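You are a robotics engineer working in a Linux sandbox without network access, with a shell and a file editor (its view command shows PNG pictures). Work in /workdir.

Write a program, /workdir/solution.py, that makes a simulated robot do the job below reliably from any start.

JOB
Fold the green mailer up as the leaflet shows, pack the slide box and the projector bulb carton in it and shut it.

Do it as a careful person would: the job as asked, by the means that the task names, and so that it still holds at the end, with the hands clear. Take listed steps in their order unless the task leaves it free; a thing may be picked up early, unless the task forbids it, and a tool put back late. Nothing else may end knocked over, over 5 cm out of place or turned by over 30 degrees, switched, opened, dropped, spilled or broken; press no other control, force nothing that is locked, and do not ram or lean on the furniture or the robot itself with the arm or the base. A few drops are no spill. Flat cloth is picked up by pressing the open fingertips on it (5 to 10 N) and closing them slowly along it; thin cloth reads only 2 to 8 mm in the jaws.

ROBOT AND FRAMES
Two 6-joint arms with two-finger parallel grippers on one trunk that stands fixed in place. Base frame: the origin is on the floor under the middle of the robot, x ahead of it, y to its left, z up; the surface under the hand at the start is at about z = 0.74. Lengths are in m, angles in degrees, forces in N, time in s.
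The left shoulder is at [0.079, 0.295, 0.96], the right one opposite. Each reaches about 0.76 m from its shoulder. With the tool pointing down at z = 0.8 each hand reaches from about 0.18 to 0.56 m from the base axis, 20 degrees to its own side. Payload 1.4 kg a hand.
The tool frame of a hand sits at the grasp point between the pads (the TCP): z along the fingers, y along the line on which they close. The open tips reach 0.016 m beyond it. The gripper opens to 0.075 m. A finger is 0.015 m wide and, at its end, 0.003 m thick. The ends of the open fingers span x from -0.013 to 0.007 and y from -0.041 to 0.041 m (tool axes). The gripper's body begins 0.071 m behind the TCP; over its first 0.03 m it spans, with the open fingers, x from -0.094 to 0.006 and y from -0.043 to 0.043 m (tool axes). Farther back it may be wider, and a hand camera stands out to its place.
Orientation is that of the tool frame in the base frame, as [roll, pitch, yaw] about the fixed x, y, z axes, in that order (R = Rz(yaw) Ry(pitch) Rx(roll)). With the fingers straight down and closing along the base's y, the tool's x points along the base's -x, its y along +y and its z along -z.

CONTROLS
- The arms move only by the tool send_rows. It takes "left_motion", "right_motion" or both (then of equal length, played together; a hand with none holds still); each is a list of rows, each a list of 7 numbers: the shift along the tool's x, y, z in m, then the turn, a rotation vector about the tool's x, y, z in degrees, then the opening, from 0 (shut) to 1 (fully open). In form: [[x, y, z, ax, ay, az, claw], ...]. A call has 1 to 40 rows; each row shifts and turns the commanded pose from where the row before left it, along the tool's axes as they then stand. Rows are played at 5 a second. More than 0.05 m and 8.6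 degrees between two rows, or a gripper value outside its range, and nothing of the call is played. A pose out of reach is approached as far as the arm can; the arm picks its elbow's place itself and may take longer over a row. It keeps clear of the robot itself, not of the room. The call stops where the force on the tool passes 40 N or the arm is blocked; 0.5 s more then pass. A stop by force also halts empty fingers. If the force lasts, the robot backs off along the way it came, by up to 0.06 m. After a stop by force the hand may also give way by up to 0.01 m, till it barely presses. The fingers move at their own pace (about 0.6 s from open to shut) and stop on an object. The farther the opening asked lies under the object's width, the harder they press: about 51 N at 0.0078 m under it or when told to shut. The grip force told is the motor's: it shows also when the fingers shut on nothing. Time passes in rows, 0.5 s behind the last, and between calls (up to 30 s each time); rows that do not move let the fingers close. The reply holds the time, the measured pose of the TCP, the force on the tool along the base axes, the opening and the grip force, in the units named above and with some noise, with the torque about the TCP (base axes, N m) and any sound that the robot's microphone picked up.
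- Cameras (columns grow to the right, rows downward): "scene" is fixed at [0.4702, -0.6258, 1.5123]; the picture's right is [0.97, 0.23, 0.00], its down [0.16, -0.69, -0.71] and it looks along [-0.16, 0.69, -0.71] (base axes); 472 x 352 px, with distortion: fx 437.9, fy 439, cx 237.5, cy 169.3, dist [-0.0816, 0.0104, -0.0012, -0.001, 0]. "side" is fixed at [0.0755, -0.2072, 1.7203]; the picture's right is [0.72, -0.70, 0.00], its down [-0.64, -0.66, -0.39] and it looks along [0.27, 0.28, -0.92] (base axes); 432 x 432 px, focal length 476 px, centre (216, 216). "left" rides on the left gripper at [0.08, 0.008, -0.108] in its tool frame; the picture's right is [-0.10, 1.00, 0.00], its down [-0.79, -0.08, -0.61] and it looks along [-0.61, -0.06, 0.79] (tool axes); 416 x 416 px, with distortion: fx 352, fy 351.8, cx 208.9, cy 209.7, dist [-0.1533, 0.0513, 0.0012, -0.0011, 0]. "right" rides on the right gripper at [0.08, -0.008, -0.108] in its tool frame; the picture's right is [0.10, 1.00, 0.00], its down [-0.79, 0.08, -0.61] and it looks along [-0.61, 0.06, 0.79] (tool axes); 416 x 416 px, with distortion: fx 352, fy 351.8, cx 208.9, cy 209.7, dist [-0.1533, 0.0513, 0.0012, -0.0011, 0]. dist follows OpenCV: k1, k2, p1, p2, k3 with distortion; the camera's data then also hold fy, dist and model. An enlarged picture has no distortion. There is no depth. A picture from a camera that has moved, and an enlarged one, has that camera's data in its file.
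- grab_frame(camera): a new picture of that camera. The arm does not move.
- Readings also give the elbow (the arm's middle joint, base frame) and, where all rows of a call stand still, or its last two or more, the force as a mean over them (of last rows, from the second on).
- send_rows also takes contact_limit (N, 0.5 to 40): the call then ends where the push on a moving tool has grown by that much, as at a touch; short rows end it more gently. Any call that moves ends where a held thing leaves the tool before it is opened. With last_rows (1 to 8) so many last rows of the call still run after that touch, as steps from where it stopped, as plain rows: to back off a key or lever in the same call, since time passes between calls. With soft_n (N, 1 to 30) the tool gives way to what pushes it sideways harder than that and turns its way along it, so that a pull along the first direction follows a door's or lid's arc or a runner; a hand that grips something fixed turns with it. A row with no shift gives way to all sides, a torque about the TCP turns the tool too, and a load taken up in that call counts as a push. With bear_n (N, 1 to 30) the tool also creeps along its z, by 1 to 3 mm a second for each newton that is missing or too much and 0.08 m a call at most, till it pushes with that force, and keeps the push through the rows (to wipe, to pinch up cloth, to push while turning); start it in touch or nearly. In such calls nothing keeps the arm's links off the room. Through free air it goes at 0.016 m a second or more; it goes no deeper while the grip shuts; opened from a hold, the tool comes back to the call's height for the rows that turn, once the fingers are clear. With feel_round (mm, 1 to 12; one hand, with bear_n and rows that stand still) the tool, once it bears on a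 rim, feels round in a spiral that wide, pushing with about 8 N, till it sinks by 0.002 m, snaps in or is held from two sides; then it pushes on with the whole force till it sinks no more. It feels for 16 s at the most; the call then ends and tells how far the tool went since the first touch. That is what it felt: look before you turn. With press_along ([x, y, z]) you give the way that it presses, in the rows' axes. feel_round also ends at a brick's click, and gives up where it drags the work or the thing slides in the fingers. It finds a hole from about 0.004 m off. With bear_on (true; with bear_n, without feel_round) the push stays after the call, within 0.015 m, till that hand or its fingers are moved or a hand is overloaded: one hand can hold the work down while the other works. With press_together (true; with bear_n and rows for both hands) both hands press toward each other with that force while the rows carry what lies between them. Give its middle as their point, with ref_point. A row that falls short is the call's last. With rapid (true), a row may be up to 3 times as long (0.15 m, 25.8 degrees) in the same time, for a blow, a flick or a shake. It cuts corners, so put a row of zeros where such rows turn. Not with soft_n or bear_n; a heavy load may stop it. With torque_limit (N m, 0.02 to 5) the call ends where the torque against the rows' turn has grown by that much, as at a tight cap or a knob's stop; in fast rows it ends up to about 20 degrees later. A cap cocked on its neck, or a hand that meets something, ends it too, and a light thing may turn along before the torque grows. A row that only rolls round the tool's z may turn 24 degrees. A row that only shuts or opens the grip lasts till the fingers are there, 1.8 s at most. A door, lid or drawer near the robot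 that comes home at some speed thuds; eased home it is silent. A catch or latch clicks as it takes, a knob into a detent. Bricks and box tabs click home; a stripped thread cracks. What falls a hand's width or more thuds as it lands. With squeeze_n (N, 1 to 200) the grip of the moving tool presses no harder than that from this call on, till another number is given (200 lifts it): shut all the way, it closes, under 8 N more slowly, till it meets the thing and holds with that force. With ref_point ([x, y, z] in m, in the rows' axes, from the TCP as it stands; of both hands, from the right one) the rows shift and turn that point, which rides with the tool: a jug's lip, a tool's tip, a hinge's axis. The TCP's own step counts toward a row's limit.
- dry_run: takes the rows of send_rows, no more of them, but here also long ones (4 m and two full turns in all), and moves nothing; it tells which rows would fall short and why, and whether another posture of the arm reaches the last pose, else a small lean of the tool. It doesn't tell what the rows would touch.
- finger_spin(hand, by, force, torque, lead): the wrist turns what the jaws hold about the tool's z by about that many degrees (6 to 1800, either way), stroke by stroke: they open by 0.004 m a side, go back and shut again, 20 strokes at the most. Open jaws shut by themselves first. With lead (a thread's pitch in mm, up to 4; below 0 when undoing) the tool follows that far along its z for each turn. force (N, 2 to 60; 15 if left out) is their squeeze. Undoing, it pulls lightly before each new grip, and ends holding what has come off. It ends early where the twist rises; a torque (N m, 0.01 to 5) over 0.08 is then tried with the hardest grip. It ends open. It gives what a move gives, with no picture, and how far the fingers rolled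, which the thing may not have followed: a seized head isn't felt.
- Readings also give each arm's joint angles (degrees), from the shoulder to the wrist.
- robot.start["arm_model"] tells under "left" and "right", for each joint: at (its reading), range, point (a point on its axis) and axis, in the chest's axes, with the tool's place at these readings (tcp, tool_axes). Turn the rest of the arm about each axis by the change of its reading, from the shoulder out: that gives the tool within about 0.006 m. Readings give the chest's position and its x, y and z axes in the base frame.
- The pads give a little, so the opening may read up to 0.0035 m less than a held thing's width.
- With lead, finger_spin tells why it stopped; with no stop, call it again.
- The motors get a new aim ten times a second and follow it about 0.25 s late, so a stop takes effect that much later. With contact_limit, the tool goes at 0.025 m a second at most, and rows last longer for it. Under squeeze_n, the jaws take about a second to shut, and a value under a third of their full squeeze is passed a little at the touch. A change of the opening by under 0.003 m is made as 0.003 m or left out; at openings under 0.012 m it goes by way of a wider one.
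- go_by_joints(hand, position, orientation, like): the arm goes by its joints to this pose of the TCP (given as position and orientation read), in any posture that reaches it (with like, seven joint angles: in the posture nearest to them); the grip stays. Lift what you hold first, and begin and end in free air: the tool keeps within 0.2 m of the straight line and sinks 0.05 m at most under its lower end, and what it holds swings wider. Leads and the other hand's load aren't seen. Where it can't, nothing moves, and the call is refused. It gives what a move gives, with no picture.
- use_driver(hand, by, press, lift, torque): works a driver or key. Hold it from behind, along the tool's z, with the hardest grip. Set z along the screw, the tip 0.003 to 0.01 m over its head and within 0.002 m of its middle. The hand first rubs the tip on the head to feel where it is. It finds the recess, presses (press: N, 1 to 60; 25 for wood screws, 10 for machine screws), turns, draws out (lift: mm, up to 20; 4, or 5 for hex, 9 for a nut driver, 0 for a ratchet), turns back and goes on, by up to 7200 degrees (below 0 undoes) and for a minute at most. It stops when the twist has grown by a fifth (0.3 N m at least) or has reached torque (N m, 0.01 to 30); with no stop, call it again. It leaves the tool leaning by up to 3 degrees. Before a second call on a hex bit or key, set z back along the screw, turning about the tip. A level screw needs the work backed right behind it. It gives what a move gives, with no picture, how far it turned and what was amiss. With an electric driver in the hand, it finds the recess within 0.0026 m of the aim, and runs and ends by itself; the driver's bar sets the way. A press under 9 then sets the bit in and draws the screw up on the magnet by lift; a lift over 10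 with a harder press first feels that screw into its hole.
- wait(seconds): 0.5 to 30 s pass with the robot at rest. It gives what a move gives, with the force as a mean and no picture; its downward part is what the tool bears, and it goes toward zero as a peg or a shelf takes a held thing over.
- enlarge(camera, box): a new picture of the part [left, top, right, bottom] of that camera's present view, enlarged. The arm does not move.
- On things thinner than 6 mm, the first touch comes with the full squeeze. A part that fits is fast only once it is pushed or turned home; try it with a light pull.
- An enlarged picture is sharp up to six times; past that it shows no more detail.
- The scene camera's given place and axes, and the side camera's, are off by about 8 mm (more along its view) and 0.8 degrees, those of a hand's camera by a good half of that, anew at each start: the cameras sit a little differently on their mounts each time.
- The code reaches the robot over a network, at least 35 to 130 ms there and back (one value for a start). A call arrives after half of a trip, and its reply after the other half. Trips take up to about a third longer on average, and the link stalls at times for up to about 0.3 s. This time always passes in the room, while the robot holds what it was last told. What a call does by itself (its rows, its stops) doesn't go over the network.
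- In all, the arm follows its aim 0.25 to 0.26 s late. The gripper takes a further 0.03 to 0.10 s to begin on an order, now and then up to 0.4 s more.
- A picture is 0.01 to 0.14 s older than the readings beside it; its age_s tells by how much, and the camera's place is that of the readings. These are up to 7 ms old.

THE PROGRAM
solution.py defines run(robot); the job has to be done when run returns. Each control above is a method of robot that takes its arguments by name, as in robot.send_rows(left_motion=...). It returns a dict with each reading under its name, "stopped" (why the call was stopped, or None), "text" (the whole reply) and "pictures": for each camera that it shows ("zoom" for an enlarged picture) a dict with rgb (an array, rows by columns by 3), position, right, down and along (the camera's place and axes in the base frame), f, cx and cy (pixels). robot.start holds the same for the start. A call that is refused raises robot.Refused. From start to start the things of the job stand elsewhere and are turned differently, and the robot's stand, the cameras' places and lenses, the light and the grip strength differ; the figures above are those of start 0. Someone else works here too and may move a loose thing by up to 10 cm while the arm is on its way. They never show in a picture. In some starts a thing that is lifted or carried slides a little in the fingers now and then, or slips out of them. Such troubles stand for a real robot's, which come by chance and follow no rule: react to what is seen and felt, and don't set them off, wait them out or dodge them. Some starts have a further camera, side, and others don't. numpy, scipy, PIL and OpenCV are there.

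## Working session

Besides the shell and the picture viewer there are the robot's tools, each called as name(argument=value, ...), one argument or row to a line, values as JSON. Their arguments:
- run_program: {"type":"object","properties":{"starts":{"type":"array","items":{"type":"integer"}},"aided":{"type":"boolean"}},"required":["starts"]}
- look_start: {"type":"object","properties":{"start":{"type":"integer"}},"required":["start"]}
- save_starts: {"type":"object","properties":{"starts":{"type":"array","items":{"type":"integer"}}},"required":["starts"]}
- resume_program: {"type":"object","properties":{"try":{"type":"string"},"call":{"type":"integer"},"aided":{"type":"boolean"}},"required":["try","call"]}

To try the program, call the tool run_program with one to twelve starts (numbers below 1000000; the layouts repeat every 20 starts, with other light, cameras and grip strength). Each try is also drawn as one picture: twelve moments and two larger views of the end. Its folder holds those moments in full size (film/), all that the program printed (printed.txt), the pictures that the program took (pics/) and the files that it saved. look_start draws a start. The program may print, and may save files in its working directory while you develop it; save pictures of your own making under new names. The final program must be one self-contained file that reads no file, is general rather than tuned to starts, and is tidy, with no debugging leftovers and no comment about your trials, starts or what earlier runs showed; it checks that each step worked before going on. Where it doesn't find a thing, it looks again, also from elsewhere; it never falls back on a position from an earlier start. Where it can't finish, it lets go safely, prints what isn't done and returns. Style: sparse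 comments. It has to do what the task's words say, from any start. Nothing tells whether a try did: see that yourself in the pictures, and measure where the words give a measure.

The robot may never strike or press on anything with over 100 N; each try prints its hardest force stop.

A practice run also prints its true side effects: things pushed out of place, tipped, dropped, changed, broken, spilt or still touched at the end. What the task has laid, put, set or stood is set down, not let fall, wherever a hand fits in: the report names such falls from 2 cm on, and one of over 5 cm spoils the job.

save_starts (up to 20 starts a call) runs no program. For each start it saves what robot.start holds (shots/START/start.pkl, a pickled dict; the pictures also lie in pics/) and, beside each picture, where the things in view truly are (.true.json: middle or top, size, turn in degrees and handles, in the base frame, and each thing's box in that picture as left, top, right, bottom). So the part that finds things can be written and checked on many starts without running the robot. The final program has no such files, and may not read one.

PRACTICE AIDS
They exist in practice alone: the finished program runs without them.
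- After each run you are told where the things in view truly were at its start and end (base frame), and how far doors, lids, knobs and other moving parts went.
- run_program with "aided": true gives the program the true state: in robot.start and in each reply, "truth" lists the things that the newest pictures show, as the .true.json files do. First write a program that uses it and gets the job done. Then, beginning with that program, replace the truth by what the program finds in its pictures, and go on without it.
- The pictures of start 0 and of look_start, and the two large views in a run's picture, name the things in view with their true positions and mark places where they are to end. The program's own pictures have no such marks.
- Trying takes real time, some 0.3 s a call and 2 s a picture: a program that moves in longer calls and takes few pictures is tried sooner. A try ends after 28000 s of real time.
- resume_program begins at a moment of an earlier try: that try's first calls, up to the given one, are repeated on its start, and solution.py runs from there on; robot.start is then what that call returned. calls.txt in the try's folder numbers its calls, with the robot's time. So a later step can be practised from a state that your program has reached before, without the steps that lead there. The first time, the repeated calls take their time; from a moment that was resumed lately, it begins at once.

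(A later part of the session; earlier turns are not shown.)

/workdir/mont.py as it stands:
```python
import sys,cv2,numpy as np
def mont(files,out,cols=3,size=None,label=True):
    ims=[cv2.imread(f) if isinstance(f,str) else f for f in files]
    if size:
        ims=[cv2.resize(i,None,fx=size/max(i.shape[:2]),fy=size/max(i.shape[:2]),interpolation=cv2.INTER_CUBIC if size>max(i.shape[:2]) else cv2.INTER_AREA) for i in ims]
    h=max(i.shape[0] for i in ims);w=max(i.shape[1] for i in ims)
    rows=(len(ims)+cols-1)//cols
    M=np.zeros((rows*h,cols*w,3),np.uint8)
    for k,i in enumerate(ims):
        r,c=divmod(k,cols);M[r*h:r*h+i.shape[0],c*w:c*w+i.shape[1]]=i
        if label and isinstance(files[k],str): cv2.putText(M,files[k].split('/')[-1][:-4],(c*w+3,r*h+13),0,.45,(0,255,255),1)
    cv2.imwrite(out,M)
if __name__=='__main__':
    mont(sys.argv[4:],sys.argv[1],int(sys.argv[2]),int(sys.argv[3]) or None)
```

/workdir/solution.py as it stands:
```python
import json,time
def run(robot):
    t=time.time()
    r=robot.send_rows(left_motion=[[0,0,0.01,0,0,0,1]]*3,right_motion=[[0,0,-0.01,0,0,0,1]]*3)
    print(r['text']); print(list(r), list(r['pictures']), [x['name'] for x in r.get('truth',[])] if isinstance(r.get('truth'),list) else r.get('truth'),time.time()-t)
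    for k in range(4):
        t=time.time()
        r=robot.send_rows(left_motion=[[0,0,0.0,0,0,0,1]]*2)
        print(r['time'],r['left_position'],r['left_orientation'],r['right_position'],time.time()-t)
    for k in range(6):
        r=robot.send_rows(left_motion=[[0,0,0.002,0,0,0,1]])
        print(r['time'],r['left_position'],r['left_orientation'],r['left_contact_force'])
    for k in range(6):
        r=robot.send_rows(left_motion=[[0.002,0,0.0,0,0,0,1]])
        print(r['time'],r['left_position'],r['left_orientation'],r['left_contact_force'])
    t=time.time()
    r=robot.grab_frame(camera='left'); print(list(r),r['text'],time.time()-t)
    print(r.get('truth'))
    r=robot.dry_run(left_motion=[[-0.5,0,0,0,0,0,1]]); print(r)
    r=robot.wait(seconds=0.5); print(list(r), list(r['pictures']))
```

run_program(
  starts=[0],
  aided=true,
)

```text
start 0: the program ran to its end; ended at 16 s after 20 calls; force stops 0; side effects: none; picture: runs/003_start0/film.png
truly, at the start (base frame, m): green mailer middle [0.27, 0.08, 0.741], turned -87.0 degrees; slide box middle [0.387, 0.28, 0.749], turned 113.0 degrees; green mailer inside top [0.274, 0.08, 0.743], turned -87.0 degrees; projector bulb carton middle [0.422, -0.182, 0.749], turned -169.0 degrees; cartridge fuse middle [0.271, -0.48, 0.761], turned -90.0 degrees; cartridge fuse middle [0.319, -0.48, 0.761], turned -90.0 degrees; main plug middle [0.39, -0.48, 0.772], turned -90.0 degrees; fuse parts board middle [0.3, -0.48, 0.752], turned -90.0 degrees; green mailer left back ear middle [0.348, 0.186, 0.741], turned to 0.0 degrees (shut 90.0, open 0.0); green mailer left wall top middle [0.264, 0.231, 0.741], turned to -0.0 degrees (shut 90.0, open 0.0); green mailer left outer wall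 middle [0.265, 0.196, 0.741], turned to -0.0 degrees (shut 90.0, open 0.0); green mailer left inner wall middle [0.262, 0.266, 0.741], turned to -0.0 degrees (shut 90.0, open 0.0); green mailer left lid wing middle [0.432, 0.183, 0.741], turned to 0.0 degrees (shut 90.0, open 0.0); green mailer back wall middle [0.354, 0.083, 0.741], turned to -0.0 degrees (shut 90.0, open 0.0); green mailer left front ear middle [0.183, 0.179, 0.741], turned to -0.0 degrees (shut 90.0, open 0.0); green mailer lid middle [0.437, 0.087, 0.741], turned to -0.0 degrees (shut 90.0, open 0.0)
truly, at the end (base frame, m): green mailer middle [0.27, 0.08, 0.741], turned -87.0 degrees; slide box middle [0.387, 0.28, 0.749], turned 113.0 degrees; green mailer inside top [0.274, 0.08, 0.743], turned -87.0 degrees; projector bulb carton middle [0.422, -0.182, 0.749], turned -169.0 degrees; green mailer left wall top middle [0.264, 0.231, 0.741], turned to -0.0 degrees (shut 90.0, open 0.0); green mailer left back ear middle [0.348, 0.186, 0.741], turned to 0.0 degrees (shut 90.0, open 0.0); green mailer left outer wall middle [0.265, 0.196, 0.741], turned to -0.0 degrees (shut 90.0, open 0.0); green mailer left inner wall middle [0.262, 0.266, 0.741], turned to -0.0 degrees (shut 90.0, open 0.0); cartridge fuse middle [0.271, -0.48, 0.761], turned -90.0 degrees; cartridge fuse middle [0.319, -0.48, 0.761], turned -90.0 degrees; green mailer left lid wing middle [0.432, 0.183, 0.741], turned to 0.0 degrees (shut 90.0, open 0.0); main plug middle [0.39, -0.48, 0.772], turned -90.0 degrees; green mailer left front ear middle [0.183, 0.179, 0.741], turned to -0.0 degrees (shut 90.0, open 0.0); fuse parts board middle [0.3, -0.48, 0.752], turned -90.0 degrees; green mailer back wall middle [0.354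, 0.083, 0.741], turned to -0.0 degrees (shut 90.0, open 0.0); green mailer lid middle [0.437, 0.087, 0.741], turned to -0.0 degrees (shut 90.0, open 0.0)
truly, parts that move: green mailer left back ear turns from 90 (shut) to 0 (open) degrees: 0 at the start, 0 to 0 on the way, 0 at the end; green mailer left wall top turns from 90 (shut) to 0 (open) degrees: -0 at the start, -0 to -0 on the way, -0 at the end; green mailer left outer wall turns from 90 (shut) to 0 (open) degrees: -0 at the start, -0 to -0 on the way, -0 at the end; green mailer left inner wall turns from 90 (shut) to 0 (open) degrees: -0 at the start, -0 to -0 on the way, -0 at the end; green mailer left lid wing turns from 90 (shut) to 0 (open) degrees: 0 at the start, 0 to 0 on the way, 0 at the end; green mailer back wall turns from 90 (shut) to 0 (open) degrees: -0 at the start, -0 to -0 on the way, -0 at the end; green mailer left front ear turns from 90 (shut) to 0 (open) degrees: -0 at the start, -0 to -0 on the way, -0 at the end; green mailer lid turns from 90 (shut) to 0 (open) degrees: -0 at the start, -0 to -0 on the way, -0 at the end
: [90.0, 0.0]}, {'name': 'green mailer left back ear', 'centre': [0.348, 0.186, 0.741], 'handles': [[0.344, 0.202, 0.741]], 'moves': 'turns', 'axis': [1.0, 0.04, 0.0], 'pivot': [0.351, 0.163, 0.741], 'now': 0.0, 'shut_open': [90.0, 0.0]}, {'name': 'green mailer left outer wall', 'centre': [0.265, 0.196, 0.741], 'moves': 'turns', 'axis': [1.0, 0.04, 0.0], 'pivot': [0.267, 0.163, 0.741], 'now': -0.0, 'shut_open': [90.0, 0.0]}, {'name': 'green mailer left inner wall', 'centre': [0.262, 0.266, 0.741], 'handles': [[0.261, 0.291, 0.741]], 'moves': 'turns', 'axis': [1.0, 0.04, 0.0], 'pivot': [0.263, 0.235, 0.741], 'now': -0.0, 'shut_open': [90.0, 0.0]}, {'name':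 'cartridge fuse', 'centre': [0.271, -0.48, 0.761], 'size': [0.051, 0.014, 0.014], 'yaw': -90.0, 'tilt': 8, 'foot_top_z': [0.753, 0.769]}, {'name': 'cartridge fuse', 'centre': [0.319, -0.48, 0.761], 'size': [0.051, 0.014, 0.014], 'yaw': -90.0, 'tilt': 8, 'foot_top_z': [0.753, 0.769]}, {'name': 'green mailer left lid wing', 'centre': [0.432, 0.183, 0.741], 'handles': [[0.441, 0.207, 0.741]], 'moves': 'turns', 'axis': [1.0, 0.04, 0.0], 'pivot': [0.432, 0.159, 0.741], 'now': 0.0, 'shut_open': [90.0, 0.0]}, {'name': 'main plug', 'centre': [0.39, -0.48, 0.772], 'size': [0.043, 0.043, 0.044], 'yaw': -90.0, 'tilt': 0, 'foot_top_z': [0.75, 0.794]}, {'name': 'green mailer left front ear', 'centre': [0.183, 0.179, 0.741], 'handles': [[0.186, 0.196, 0.741]], 'moves': 'turns', 'axis': [1.0, 0.04, 0.0], 'pivot': [0.182, 0.156, 0.741], 'now': -0.0, 'shut_open': [90.0, 0.0]}, {'name': 'fuse parts board', 'centre': [0.3, -0.48, 0.752], 'size': [0.116, 0.25, 0.024], 'yaw': -90.0, 'tilt': 0, 'foot_top_z': [0.74, 0.764]}, {'name': 'green mailer back wall', 'centre': [0.354, 0.083, 0.741], 'moves': 'turns', 'axis': [0.04, -1.0, 0.0], 'pivot': [0.322, 0.082, 0.741], 'now': -0.0, 'shut_open': [90.0, 0.0]}, {'name': 'green mailer lid', 'centre': [0.437, 0.087, 0.741], 'moves': 'turns', 'axis': [0.04, -1.0, 0.0], 'pivot': [0.387, 0.085, 0.741], 'now': -0.0, 'shut_open': [90.0, 0.0]}], 'pictures': {}}
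['stopped', 'text', 'time', 'left_position', 'left_orientation', 'left_contact_force', 'left_mean force', 'left_wrist_torque', 'left_finger_gap', 'left_grip_force', 'left_joint angles', 'left_elbow', 'right_position', 'right_orientation', 'right_contact_force', 'right_mean force', 'right_wrist_torque', 'right_finger_gap', 'right_grip_force', 'right_joint angles', 'right_elbow', 'chest position', 'chest axes', 'truth', 'pictures'] []
```

```bash
cd /workdir; cut -c1-420 runs/003_start0/printed.txt; ls runs/003_start0/pics
```

```text
time: 1.2
left_position: [0.3241, 0.2263, 0.984]
left_orientation: [179.7, -0.1, -180.0]
left_contact_force: [3.6, 0.1, 1.7]
left_wrist_torque: [-0.01, 0.01, -0.04]
left_finger_gap: 0.0749
left_grip_force: 0.1
left_joint angles: [13.6, 9.8, 0.0, 93.0, 77.3, 90.3, 13.6]
left_elbow: [0.123, 0.285, 1.2201]
right_position: [0.2885, -0.4195, 1.0111]
right_orientation: [-179.0, -0.2, 179.8]
right_contact_force: [-3.3, 1.0, -2.8]
right_wrist_torque: [-0.01, -0.08, -0.05]
right_finger_gap: 0.0749
right_grip_force: 0.1
right_joint angles: [-23.1, 5.7, 0.0, 91.5, 82.6, 91.0, -22.9]
right_elbow: [0.1029, -0.3181, 1.2229]
left joints allow a turn about the tool's z of: [140.0, -110.0]
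right joints allow a turn about the tool's z of: [150.0, -100.0]
chest position: [-0.0002, 0.0, 0.9601]
chest axes: [[1.0, 0.0, 0.0], [0.0, 1.0, 0.0], [0.0, 0.0, 1.0]]
['stopped', 'text', 'time', 'left_position', 'left_orientation', 'left_contact_force', 'left_wrist_torque', 'left_finger_gap', 'left_grip_force', 'left_joint angles', 'left_elbow', 'right_position', 'right_orientation', 'right_contact_force', 'right_wrist_torque', 'right_finger_gap', 'right_grip_force', 'right_joint angles', 'right_elbow', "left joints allow a turn about the tool's z of", "right joints allow a turn a
2.2 [0.3238, 0.227, 0.9832] [179.6, -0.2, -179.9] [0.2897, -0.4191, 1.0117] 0.4346280097961426
3.2 [0.3238, 0.227, 0.9832] [179.6, -0.2, -179.9] [0.2897, -0.4191, 1.0117] 0.7543411254882812
4.2 [0.3238, 0.227, 0.9832] [179.6, -0.2, -179.9] [0.2897, -0.4191, 1.0117] 0.7473447322845459
5.2 [0.3238, 0.227, 0.9832] [179.6, -0.2, -179.9] [0.2897, -0.4191, 1.0117] 0.7615618705749512
6.0 [0.3234, 0.2273, 0.9819] [179.6, -0.3, -179.9] [1.1, -0.2, 1.1]
6.8 [0.3242, 0.2277, 0.9797] [179.7, -0.1, -179.8] [0.9, -0.5, 1.0]
7.6 [0.325, 0.2275, 0.9784] [179.7, 0.0, -179.8] [1.0, -0.4, 0.1]
8.4 [0.3253, 0.2279, 0.9761] [179.7, 0.1, -179.8] [1.2, 0.0, 1.5]
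9.3 [0.3245, 0.2274, 0.9735] [179.7, 0.0, -179.9] [0.6, 0.3, -0.1]
10.1 [0.3244, 0.2274, 0.9716] [179.7, 0.0, -179.9] [0.7, 0.1, -0.3]
10.9 [0.3221, 0.2274, 0.9708] [179.6, -0.3, -180.0] [1.7, -0.2, 0.2]
11.7 [0.3204, 0.2272, 0.9721] [179.6, -0.2, -179.9] [3.3, -0.1, 0.4]
12.5 [0.3189, 0.2276, 0.9712] [179.6, -0.2, -179.9] [1.0, 0.1, 0.7]
13.3 [0.3178, 0.228, 0.972] [179.6, -0.2, -179.9] [3.5, 0.0, 1.0]
14.1 [0.3161, 0.2281, 0.971] [179.6, -0.3, -179.9] [0.9, 0.6, 0.0]
14.9 [0.3127, 0.2278, 0.9708] [179.6, -0.2, -179.9] [0.4, 0.1, 1.2]
['stopped', 'text', 'taken', 'truth', 'pictures'] taken 0.5856895446777344
[{'name': 'green mailer', 'centre': [0.27, 0.08, 0.741], 'size': [0.166, 0.103, 0.003], 'yaw': -87.0, 'tilt': 0, 'foot_top_z': [0.74, 0.743]}, {'name': 'slide box', 'centre': [0.387, 0.28, 0.749], 'size': [0.1, 0.054, 0.019], 'yaw': 113.0, 'tilt': 0, 'foot_top_z': [0.74, 0.759]}, {'name': 'green mailer inside', 'top': [0.274, 0.08, 0.743], 'size': [0.122, 0.076], 'yaw': -87.0}, {'name': 'projector bulb carton', 'cent
{'stopped': None, 'text': 'left hand would fall short: row 1 (row 1: joint 4 at its end (1 is at the shoulder); short by 0.361 m and 0.0 degrees; no clear posture reaches the last pose from here)', 'left hand would fall short': 'row 1 (row 1: joint 4 at its end (1 is at the shoulder); short by 0.361 m and 0.0 degrees; no clear posture reaches the last pose from here)', 'truth': [{'name': 'green mailer', 'centre': [0.
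['stopped', 'text', 'time', 'left_position', 'left_orientation', 'left_contact_force', 'left_mean force', 'left_wrist_torque', 'left_finger_gap', 'left_grip_force', 'left_joint angles', 'left_elbow', 'right_position', 'right_orientation', 'right_contact_force', 'right_mean force', 'right_wrist_torque', 'right_finger_gap', 'right_grip_force', 'right_joint angles', 'right_elbow', 'chest position', 'chest axes', 'truth'
000_left.json
000_left.png
000_right.json
000_right.png
000_scene.json
000_scene.png
000_side.json
000_side.png
020_left.json
020_left.png
```

```bash
cd /workdir; mkdir -p src; cat > src/base.py <<'E'
import time

import cv2
import numpy as np
from scipy.optimize import least_squares
from scipy.spatial.transform import Rotation as Rot

X, Y, Z = np.eye(3)
SIDES = ("left", "right")


def unit(v):
    v = np.asarray(v, float)
    return v / np.linalg.norm(v)


def rot(axis, deg):
    return Rot.from_rotvec(np.radians(deg) * unit(axis)).as_matrix()


def pose(p=(0, 0, 0), R=np.eye(3)):
    T = np.eye(4)
    T[:3, :3], T[:3, 3] = R, p
    return T


def inv(T):
    return pose(-T[:3, :3].T @ T[:3, 3], T[:3, :3].T)


def at(T, p):
    return np.asarray(p, float) @ T[:3, :3].T + T[:3, 3]


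def about(point, axis, deg):
    R = rot(axis, deg)
    return pose(point - R @ np.asarray(point, float), R)


def turn_of(R):
    return Rot.from_matrix(R).as_rotvec(degrees=True)


def axes(z, y):
    """Tool orientation with the fingers along z, closing as nearly along y as they can."""
    z = unit(z)
    x = unit(np.cross(y, z))
    return np.column_stack([x, np.cross(z, x), z])


def blend(A, B, s):
    R = A[:3, :3] @ Rot.from_rotvec(s * turn_of(A[:3, :3].T @ B[:3, :3]), degrees=True).as_matrix()
    return pose(A[:3, 3] + s * (B[:3, 3] - A[:3, 3]), R)


class Kin:
    """One arm's kinematics in the base frame."""

    def __init__(self, model, chest):
        use = [0, 1, 3, 4, 5, 6]
        self.q0 = np.array(model["at"])[use]
        self.lo, self.hi = np.array(model["range"])[use].T
        self.point = at(chest, np.array(model["point"])[use])
        self.axis = np.array([unit(chest[:3, :3] @ model["axis"][i]) for i in use])
        self.cross = [np.cross(np.eye(3), a) for a in self.axis]
        R = Rot.from_matrix(np.array(model["tool_axes"]).T).as_matrix()
        self.tool = chest @ pose(model["tcp"], R)

    def chain(self, q):
        R, t, points, spins = np.eye(3), np.zeros(3), [], []
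        for a, p, K, d in zip(self.axis, self.point, self.cross, np.radians(q - self.q0)):
            points.append(R @ p + t)
            spins.append(R @ a)
            J = np.eye(3) + np.sin(d) * K + (1 - np.cos(d)) * K @ K
            R, t = R @ J, t + R @ (p - J @ p)
        return pose(t, R) @ self.tool, np.array(points), np.array(spins)

    def solve(self, T, q, steps=25):
        """Joint angles near q for the pose T, and how far they miss it (m, 1 degree as 2 mm)."""
        q = np.array(q, float)
        for _ in range(steps):
            F, points, spins = self.chain(q)
            e = np.r_[T[:3, 3] - F[:3, 3], 0.002 * turn_of(T[:3, :3] @ F[:3, :3].T)]
            if np.linalg.norm(e) < 2e-4:
                break
            J = np.vstack([np.cross(spins, F[:3, 3] - points).T, 0.1146 * spins.T])
            dq = np.degrees(J.T @ np.linalg.solve(J @ J.T + 1e-4 * np.eye(6), e))
            q = np.clip(q + dq * min(1, 25 / max(np.abs(dq).max(), 1e-9)), self.lo, self.hi)
        return q, np.linalg.norm(e)
E
cat > src/ctl0.py <<'E'


class Arms:
    def __init__(self, robot):
        self.robot = robot
        self.now = robot.start
        self.cmd = {s: self.read(s) for s in SIDES}
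        self.claw = {s: min(1.0, self.now[s + "_finger_gap"] / 0.0749) for s in SIDES}

    def read(self, s):
        return pose(self.now[s + "_position"], Rot.from_euler("xyz", self.now[s + "_orientation"], degrees=True).as_matrix())

    def joints(self, s):
        return np.array(self.now[s + "_joint angles"])[[0, 1, 3, 4, 5, 6]]

    def force(self, s):
        return np.array(self.now.get(s + "_mean force", self.now[s + "_contact_force"]))

    def go(self, left=None, right=None, step=0.03, turn=8.0, hold=0, **options):
        """left/right: lists of (pose or None, claw or None), of equal length."""
        paths = {s: p for s, p in zip(SIDES, (left, right)) if p is not None}
        rows = {s: [] for s in paths}
        for k in range(len(next(iter(paths.values())))):
            goal = {s: (self.cmd[s] if p[k][0] is None else p[k][0], self.claw[s] if p[k][1] is None else p[k][1]) for s, p in paths.items()}
            n = 1
            for s, (T, c) in goal.items():
                D = inv(self.cmd[s]) @ T
                n = max(n, np.linalg.norm(D[:3, 3]) / step, np.linalg.norm(turn_of(D[:3, :3])) / turn)
            n = int(np.ceil(n - 1e-6))
            for s, (T, c) in goal.items():
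                A, c0 = self.cmd[s], self.claw[s]
                for i in range(1, n + 1):
                    B = blend(A, T, i / n)
                    D = inv(self.cmd[s]) @ B
                    rows[s].append([*map(float, D[:3, 3]), *map(float, turn_of(D[:3, :3])), float(np.clip(c0 + (c - c0) * i / n, 0, 1))])
                    self.cmd[s] = B
                self.claw[s] = c
        for s in rows:
            rows[s] += [[0.0] * 6 + [float(self.claw[s])]] * hold
        for i in range(0, len(next(iter(rows.values()))), 40):
            self.now = self.robot.send_rows(**{s + "_motion": r[i:i + 40] for s, r in rows.items()}, **options)
            if self.now["stopped"]:
                print("STOP", self.now["stopped"])
                for s in rows:
                    self.cmd[s] = self.read(s)
                return self.now["stopped"]


def project(cam, P):
    d = np.asarray(P, float) - cam["position"]
    z = d @ cam["along"]
    x, y = d @ cam["right"] / z, d @ cam["down"] / z
    if "dist" in cam:
        k1, k2, p1, p2, k3 = cam["dist"]
        r2 = x * x + y * y
        g = 1 + r2 * (k1 + r2 * (k2 + r2 * k3))
        x, y = x * g + 2 * p1 * x * y + p2 * (r2 + 2 * x * x), y * g + p1 * (r2 + 2 * y * y) + 2 * p2 * x * y
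    return np.stack([cam["cx"] + cam["f"] * x, cam["cy"] + cam.get("fy", cam["f"]) * y], -1)


def zoom(robot, name, P, half):
    cam = robot.start["pictures"][name] if robot.start["pictures"].get(name) else CAMS[name]
    u, v = project(cam, P)
    r = cam["f"] * half / ((np.asarray(P) - cam["position"]) @ cam["along"])
    h, w = cam["rgb"].shape[:2]
    return robot.enlarge(camera=name, box=[int(max(0, u - r)), int(max(0, v - r)), int(min(w, u + r)), int(min(h, v + r))])
E
cat > exp.py <<'E'
def run(robot):
    A=Arms(robot)
    sc=robot.start['pictures']['scene']
    # clear view of the blank
    A.go(left=[(pose([0.25,0.45,1.0],axes(-Z,Y)),1)],right=[(pose([0.25,-0.5,1.0],axes(-Z,Y)),1)])
    for P in ([0.2,0.2,.743],[0.2,-0.05,.743],[0.42,0.2,.743],[0.42,-0.0,.743],[0.48,0.09,.743]):
        zoom(robot,'scene',P,0.11)
    for P in ([0.27,0.24,.743],[0.27,-0.08,.743],[0.42,0.17,.743],[0.42,-0.0,.743],[0.48,0.09,.743]):
        zoom(robot,'side',P,0.1)
    p=np.array([0.40,-0.15,0.95])
    los=unit(p-sc['position'])
    for R,c in ((axes(np.cross(los,X)*-1 if np.cross(los,X)[2]>0 else np.cross(los,X),los),0),):
        A.go(right=[(pose(p,R),c)],hold=3)
        print(A.now['right_position'],A.now['right_orientation'],A.joints('right'))
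        zoom(robot,'scene',at(A.read('right'),[-0.02,0,-0.03]),0.07)
        zoom(robot,'scene',at(A.read('right'),[-0.02,0,-0.1]),0.17)
        robot.grab_frame(camera='right')
        R2=R@rot(Z,90)
        A.go(right=[(pose(p,R2),0)],hold=3)
        print(A.now['right_position'],A.now['right_orientation'],A.joints('right'))
        zoom(robot,'scene',at(A.read('right'),[-0.0,0,-0.03]),0.07)
        A.go(right=[(None,1)],hold=3)
        zoom(robot,'scene',at(A.read('right'),[-0.0,0,-0.03]),0.08)
        zoom(robot,'scene',at(A.read('right'),[-0.02,0,-0.1]),0.17)
E
cat src/base.py src/ctl0.py exp.py > solution.py
```

```text
(no output)
```

run_program(
  starts=[0],
)

```text
start 0: the program ran to its end; ended at 12 s after 20 calls; force stops 0; side effects: none; picture: runs/004_start0/film.png
truly, at the start (base frame, m): green mailer middle [0.27, 0.08, 0.741], turned -87.0 degrees; slide box middle [0.387, 0.28, 0.749], turned 113.0 degrees; green mailer inside top [0.274, 0.08, 0.743], turned -87.0 degrees; projector bulb carton middle [0.422, -0.182, 0.749], turned -169.0 degrees; cartridge fuse middle [0.271, -0.48, 0.761], turned -90.0 degrees; cartridge fuse middle [0.319, -0.48, 0.761], turned -90.0 degrees; main plug middle [0.39, -0.48, 0.772], turned -90.0 degrees; fuse parts board middle [0.3, -0.48, 0.752], turned -90.0 degrees; green mailer left back ear middle [0.348, 0.186, 0.741], turned to 0.0 degrees (shut 90.0, open 0.0); green mailer left wall top middle [0.264, 0.231, 0.741], turned to -0.0 degrees (shut 90.0, open 0.0); green mailer left outer wall middle [0.265, 0.196, 0.741], turned to -0.0 degrees (shut 90.0, open 0.0); green mailer left inner wall middle [0.262, 0.266, 0.741], turned to -0.0 degrees (shut 90.0, open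 0.0); green mailer left lid wing middle [0.432, 0.183, 0.741], turned to 0.0 degrees (shut 90.0, open 0.0); green mailer back wall middle [0.354, 0.083, 0.741], turned to -0.0 degrees (shut 90.0, open 0.0); green mailer left front ear middle [0.183, 0.179, 0.741], turned to -0.0 degrees (shut 90.0, open 0.0); green mailer lid middle [0.437, 0.087, 0.741], turned to -0.0 degrees (shut 90.0, open 0.0)
truly, at the end (base frame, m): green mailer middle [0.27, 0.08, 0.741], turned -87.0 degrees; slide box middle [0.387, 0.28, 0.749], turned 113.0 degrees; green mailer inside top [0.274, 0.08, 0.743], turned -87.0 degrees; projector bulb carton middle [0.422, -0.182, 0.749], turned -169.0 degrees; green mailer right inner wall middle [0.279, -0.107, 0.741], turned to -0.0 degrees (shut 90.0, open 0.0); worn impeller middle [0.22, 0.56, 0.753], turned -90.0 degrees; green mailer right wall top middle [0.277, -0.072, 0.741], turned to -0.0 degrees (shut 90.0, open 0.0); scrap tray middle [0.4, 0.515, 0.754], turned -90.0 degrees; main plug middle [0.39, -0.48, 0.772], turned -90.0 degrees; green mailer right outer wall middle [0.275, -0.036, 0.741], turned to -0.0 degrees (shut 90.0, open 0.0); green mailer right back ear middle [0.357, -0.019, 0.741], turned to 0.0 degrees (shut 90.0, open 0.0); cartridge fuse middle [0.319, -0.48, 0.761], turned -90.0 degrees; green mailer left inner wall middle [0.262, 0.266, 0.741], turned to -0.0 degrees (shut 90.0, open 0.0); cartridge fuse middle [0.271, -0.48, 0.761], turned -90.0 degrees; fuse parts board middle [0.3, -0.48, 0.752], turned -90.0 degrees; pump strainer middle [0.325, 0.75, 0.904], turned -90.0 degrees
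truly, parts that move: green mailer left back ear turns from 90 (shut) to 0 (open) degrees: 0 at the start, 0 to 0 on the way, 0 at the end; green mailer left wall top turns from 90 (shut) to 0 (open) degrees: -0 at the start, -0 to -0 on the way, -0 at the end; green mailer left outer wall turns from 90 (shut) to 0 (open) degrees: -0 at the start, -0 to -0 on the way, -0 at the end; green mailer left inner wall turns from 90 (shut) to 0 (open) degrees: -0 at the start, -0 to -0 on the way, -0 at the end; green mailer left lid wing turns from 90 (shut) to 0 (open) degrees: 0 at the start, 0 to 0 on the way, 0 at the end; green mailer back wall turns from 90 (shut) to 0 (open) degrees: -0 at the start, -0 to -0 on the way, -0 at the end; green mailer left front ear turns from 90 (shut) to 0 (open) degrees: -0 at the start, -0 to -0 on the way, -0 at the end; green mailer lid turns from 90 (shut) to 0 (open) degrees: -0 at the start, -0 to -0 on the way, -0 at the end
[0.3589, -0.2438, 0.9614] [-144.2, -2.4, -176.8] [ 24.5  28.8  80.9  87.  122.2  25.3]
[0.3598, -0.244, 0.9615] [-176.5, 36.4, 95.1] [ 21.5  16.7  91.8  87.3 123.5 112.3]
```

```bash
cd /workdir; d=$(ls -d runs/* | tail -1); ls $d/pics/*.png | xargs -n1 basename | tr '\n' ' '; python3 mont.py v/a.png 3 0 $(ls $d/pics/*.png | tail -6)
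```

```text
000_left.png 000_right.png 000_scene.png 000_side.png 002_zoom.png 003_zoom.png 004_zoom.png 005_zoom.png 006_zoom.png 007_zoom.png 008_zoom.png 009_zoom.png 010_zoom.png 011_zoom.png 014_zoom.png 015_zoom.png 016_right.png 018_zoom.png 021_zoom.png 022_zoom.png 
```

View /workdir/v/a.png

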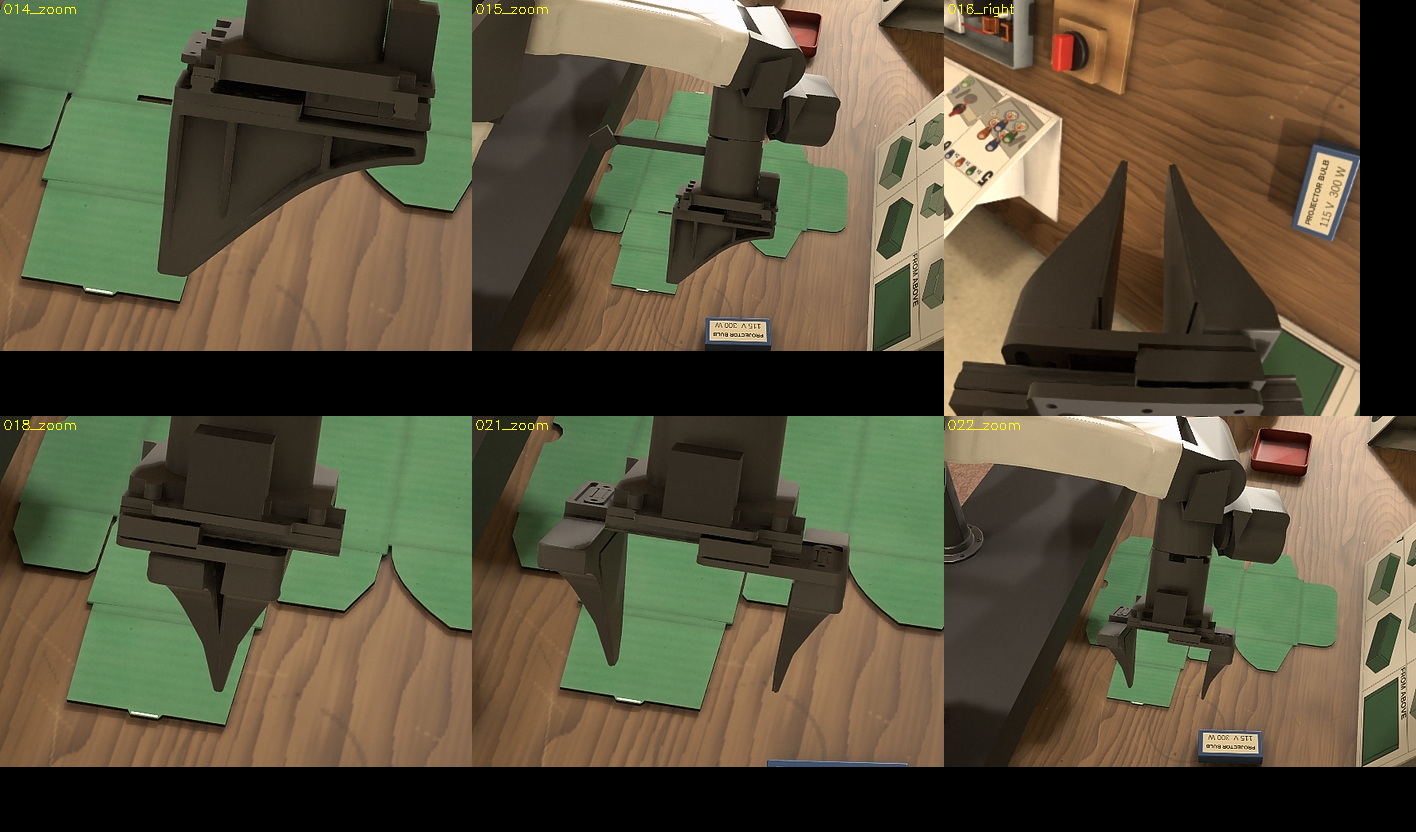

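```bash
cd /workdir; cat > dev.py <<'E'
import json,glob,os,sys,pickle
exec(open('/workdir/src/base.py').read())
def load(f):
    c=json.load(open(f[:-4]+'.json'))
    for k in ('position','right','down','along'): c[k]=np.array(c[k])
    c['rgb']=cv2.imread(f)[:,:,::-1].copy()
    return c
def lastrun(): return sorted(glob.glob('/workdir/runs/*'))[-1]
E
cat > t1.py <<'E'
from dev import *
exec(open('src/ctl0.py').read())
d='runs/004_start0/pics/'
M=pose([0.27,0.08,0.743],rot(Z,2.55))
s=0.0004
u,v=np.meshgrid(np.arange(-0.14,0.30,s),np.arange(0.25,-0.25,-s))
P=at(M,np.stack([u,v,0*u],-1))
out=np.zeros(u.shape+(3,),np.uint8); best=np.full(u.shape,-1e9)
for n in range(2,7):
    c=load(d+f'{n:03d}_zoom.png'); uv=project(c,P).astype(np.float32)
    h,w=c['rgb'].shape[:2]
    m=np.minimum(np.minimum(uv[...,0],w-uv[...,0]),np.minimum(uv[...,1],h-uv[...,1]))
    im=cv2.remap(c['rgb'],uv[...,0],uv[...,1],cv2.INTER_CUBIC)
    out[m>best]=im[m>best]; best=np.maximum(best,m)
cv2.imwrite('v/a.png',out[:,:,::-1])
E
python3 t1.py
```

```text
(no output)
```

View /workdir/v/a.png

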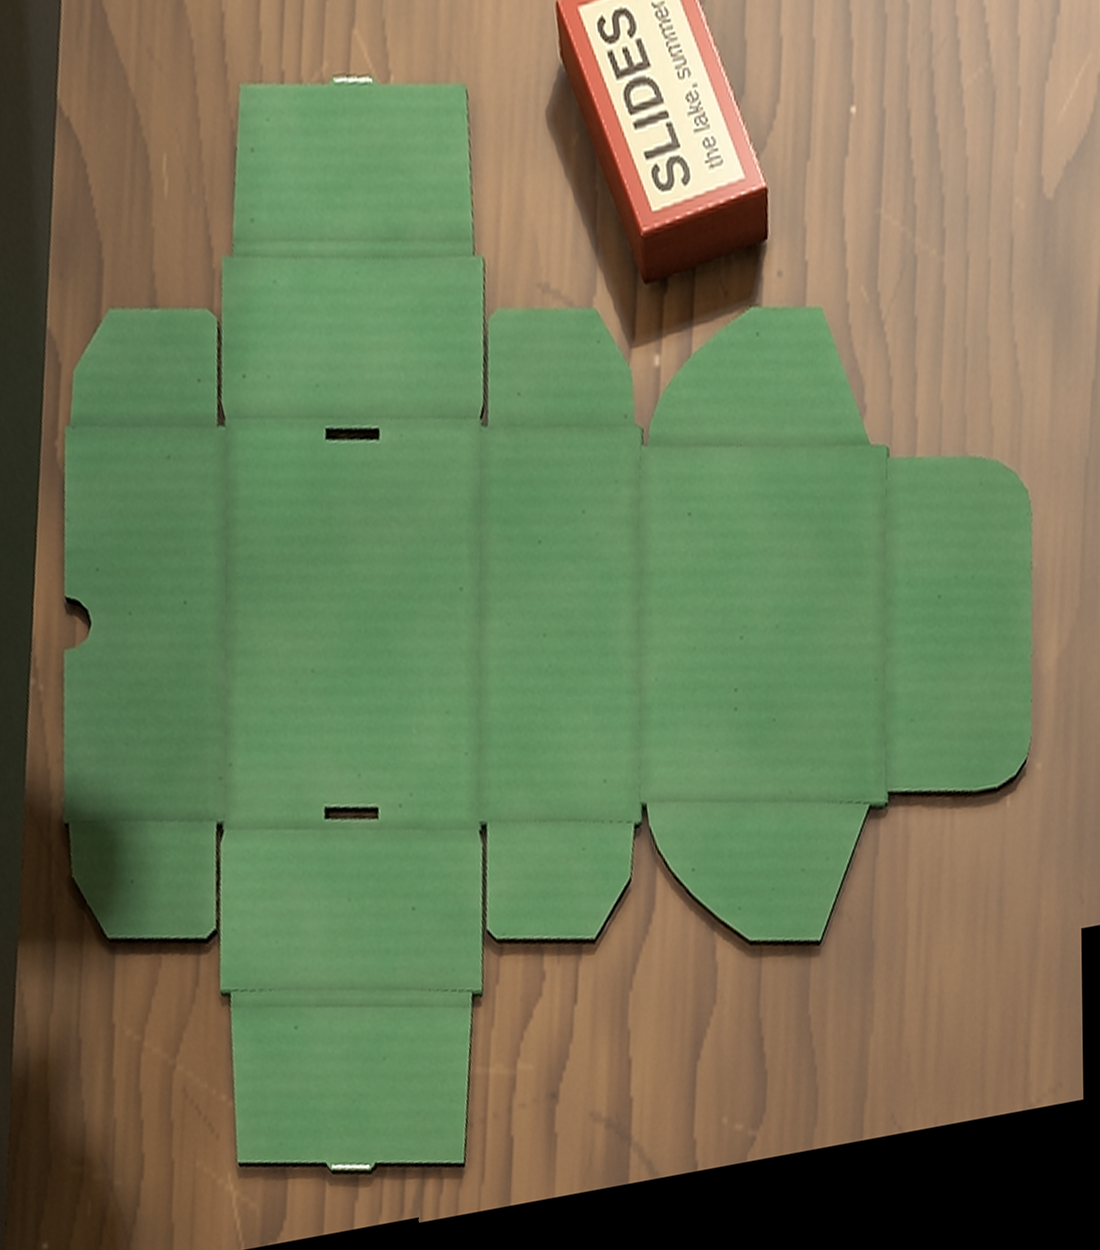

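```bash
cd /workdir; cat > t1.py <<'E'
from dev import *
from mont import mont
exec(open('src/ctl0.py').read())
ims=[]
for i in range(20):
    s=pickle.load(open(f'shots/{i}/start.pkl','rb'))
    im=s['pictures']['scene']['rgb'][:,:,::-1].copy(); cv2.putText(im,str(i),(5,25),0,.9,(0,255,255),2); ims.append(im)
    print(i,*[ (s['pictures'][c]['position'].round(2).tolist(),s['pictures'][c]['f']) for c in ('scene','side')],s['chest position'],s['pictures']['left']['f'],s['pictures']['left']['rgb'].shape)
mont(ims,'v/a.png',4,400)
E
python3 t1.py
```

```text
0 ([0.47, -0.63, 1.51], 437.9) ([0.08, -0.21, 1.72], 476.3) [-0.0002, 0.0, 0.9601] 352.0 (416, 416, 3)
1 ([0.05, -0.71, 1.37], 380.6) ([0.21, -0.24, 1.79], 473.3) [0.0001, 0.0002, 0.9598] 352.0 (416, 416, 3)
2 ([0.71, 0.72, 1.45], 410.5) ([0.13, -0.28, 1.8], 593.5) [0.0, 0.0, 0.9601] 352.0 (416, 416, 3)
3 ([0.22, 0.52, 1.65], 447.3) ([0.11, -0.09, 1.8], 332.4) [-0.0001, 0.0001, 0.9601] 352.0 (416, 416, 3)
4 ([0.19, -0.63, 1.64], 313.5) ([0.07, 0.05, 1.81], 399.0) [0.0001, 0.0002, 0.9599] 352.0 (416, 416, 3)
5 ([-0.08, -0.58, 1.94], 451.2) ([0.14, 0.14, 1.81], 383.1) [-0.0001, 0.0001, 0.9599] 352.0 (416, 416, 3)
6 ([0.52, 0.79, 1.31], 451.2) ([-0.01, 0.19, 1.65], 474.0) [0.0001, 0.0, 0.9599] 352.0 (416, 416, 3)
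7 ([-0.13, -0.62, 1.95], 451.2) ([0.17, -0.01, 1.86], 324.0) [0.0, -0.0, 0.9599] 352.0 (416, 416, 3)
8 ([-0.13, -0.5, 1.58], 451.2) ([0.0, -0.11, 2.14], 593.5) [0.0001, 0.0001, 0.96] 352.0 (416, 416, 3)
9 ([0.26, 0.54, 1.68], 401.7) ([0.14, -0.05, 1.83], 423.1) [-0.0001, 0.0, 0.9602] 352.0 (416, 416, 3)
10 ([0.24, -0.58, 1.7], 451.2) ([0.19, 0.19, 1.84], 427.1) [-0.0, -0.0002, 0.9601] 352.0 (416, 416, 3)
11 ([0.74, -0.72, 1.49], 440.2) ([0.18, 0.27, 1.82], 557.9) [0.0, -0.0001, 0.96] 352.0 (416, 416, 3)
12 ([0.6, 0.6, 1.64], 451.2) ([0.17, 0.09, 1.81], 403.1) [-0.0, -0.0001, 0.9601] 352.0 (416, 416, 3)
13 ([0.64, 0.96, 1.86], 451.2) ([0.16, 0.01, 1.84], 333.5) [-0.0002, 0.0, 0.9598] 352.0 (416, 416, 3)
14 ([0.23, 0.81, 1.45], 427.0) ([-0.01, -0.13, 2.03], 593.5) [0.0001, -0.0002, 0.9601] 352.0 (416, 416, 3)
15 ([0.17, -0.58, 1.6], 451.2) ([0.11, -0.01, 1.81], 314.7) [-0.0, 0.0002, 0.9601] 352.0 (416, 416, 3)
16 ([0.26, -0.65, 1.4], 402.7) ([0.15, 0.04, 1.78], 354.0) [0.0002, -0.0002, 0.9598] 352.0 (416, 416, 3)
17 ([0.17, 0.77, 1.4], 411.3) ([0.1, 0.18, 1.71], 459.0) [0.0001, 0.0002, 0.9601] 352.0 (416, 416, 3)
18 ([0.69, 0.61, 1.53], 411.9) ([0.18, 0.18, 1.82], 473.5) [0.0001, -0.0, 0.96] 352.0 (416, 416, 3)
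19 ([0.41, 0.59, 1.35], 372.0) ([0.08, -0.34, 1.74], 475.1) [0.0001, -0.0, 0.9599] 352.0 (416, 416, 3)
```

View /workdir/v/a.png

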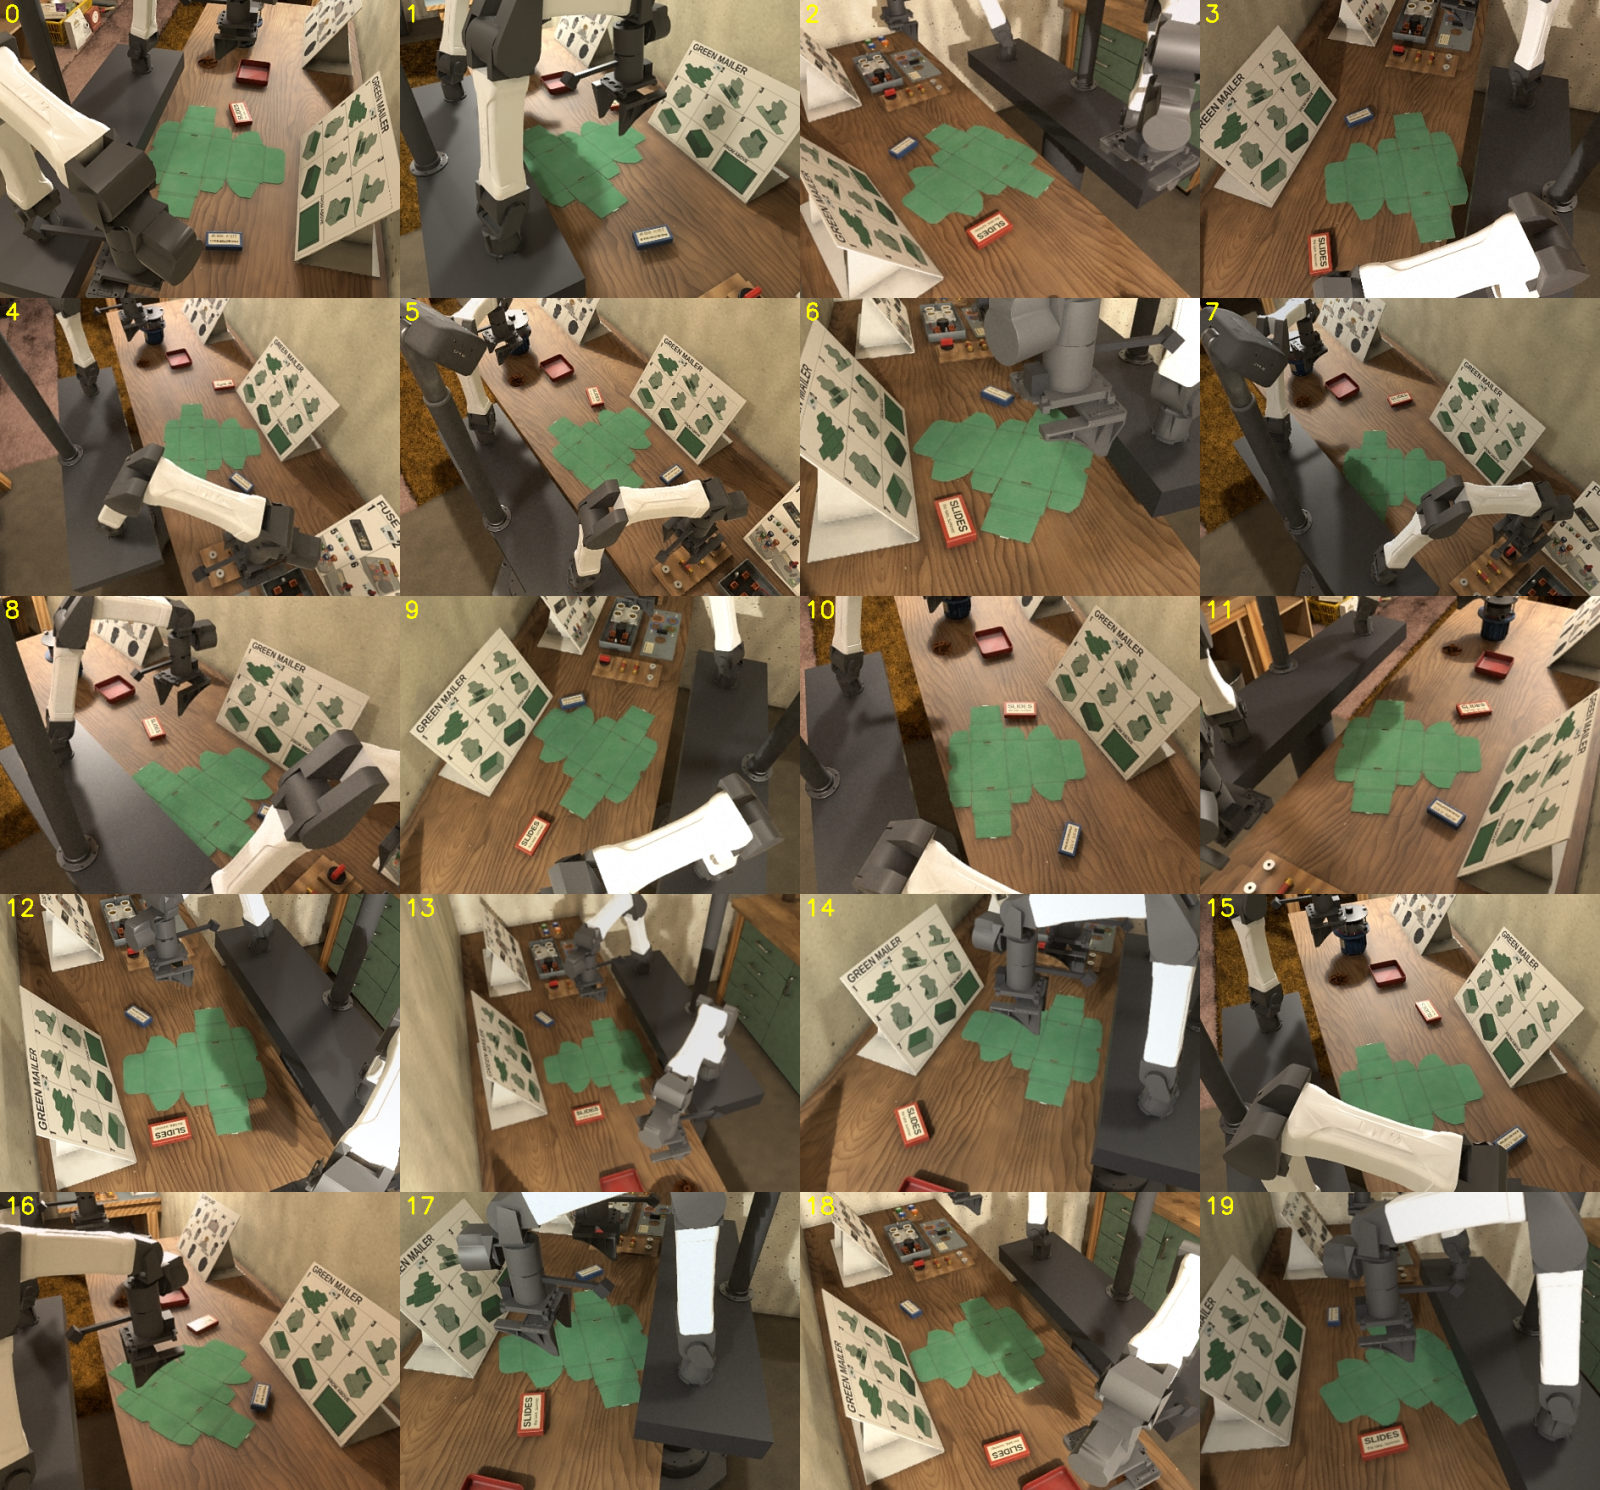

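```bash
cd /workdir; cat > src/aid.py <<'E'


def short(n):
    n = n.replace("green mailer", "").strip()
    return "".join(w[0].upper() if w in ("left", "right") else w[:2] for w in n.split())


def mailer_of(r):
    for t in r.get("truth", []):
        if t["name"] == "green mailer":
            ax = [x["axis"] for x in r["truth"] if x["name"].startswith("green mailer") and x["name"].endswith("outer wall")]
            yaw = t["yaw"] + 90
            return pose([*t["centre"][:2], 0.7415], rot(Z, yaw))


def angles(r):
    s = " ".join(f"{short(t['name'])}={t['now']:.0f}" for t in sorted(r.get("truth", []), key=lambda t: t["name"]) if "now" in t and t["name"].startswith("green") and abs(t["now"]) > 0.6)
    m = [t for t in r.get("truth", []) if t["name"] == "green mailer"]
    return s + (f" | {m[0]['centre']} y{m[0]['yaw']+90:.0f} t{m[0]['tilt']}" if m else "")


def f3(v, k=1000):
    return "[" + " ".join(f"{x*k:.1f}" for x in v) + "]"
E
cat > exp.py <<'E'
def run(robot):
    A=Arms(robot)
    M=mailer_of(robot.start); Mi=inv(M)
    def P(p,z,y): return M@pose(np.array(p)/1000,axes(z,y))
    def log(tag,s): print(tag,'cmd',f3(at(Mi,A.cmd[s][:3,3])),'is',f3(at(Mi,A.read(s)[:3,3])),'F',f3(M[:3,:3].T@A.force(s),1),angles(A.now))
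    def look(p=(0,120,30),h=.15): print('  look',angles(zoom(robot,'scene',at(M,np.array(p)/1000),h)))
    zr=[0,.5,-1]
    A.go(left=[(P([0,245,120],-Z,-X),0)],right=[(P([0,-20,120],zr,Y),0)])
    A.go(left=[(P([0,245,30],-Z,-X),0)],right=[(P([0,-20,30],zr,Y),0)],hold=2)
    robot.grab_frame(camera='left')
    for z in (20,15,10,5,0,-5):
        A.go(right=[(P([0,-20,z],zr,Y),0)],hold=3); log('R','right')
    for z in (20,15,12,9,6):
        A.go(left=[(P([25,245,z],-Z,-X),0)],hold=3); log('L','left')
    look()
    for v in (230,225,220,215,210):
        A.go(left=[(P([25,v,8],-Z,-X),0)],hold=3,step=.005); log('Lin','left')
    look()
    for v,z in ((210,15),(210,20),(209,25),(207,35),(204,45)):
        A.go(left=[(P([25,v,z],-Z,-X),0)],hold=2,step=.005); log('Lup','left')
    look()
E
cat src/base.py src/ctl0.py src/aid.py exp.py > solution.py
cat > show.sh <<'E'
#!/bin/bash
# show.sh cols size n : montage of last n pics of last run
d=$(ls -d runs/* | tail -1); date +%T; cat $d/printed.txt | cut -c1-260 | tail -${4:-70}
python3 mont.py v/a.png $1 $2 $(ls $d/pics/*.png | tail -$3)
E
chmod +x show.sh
```

```text
(no output)
```

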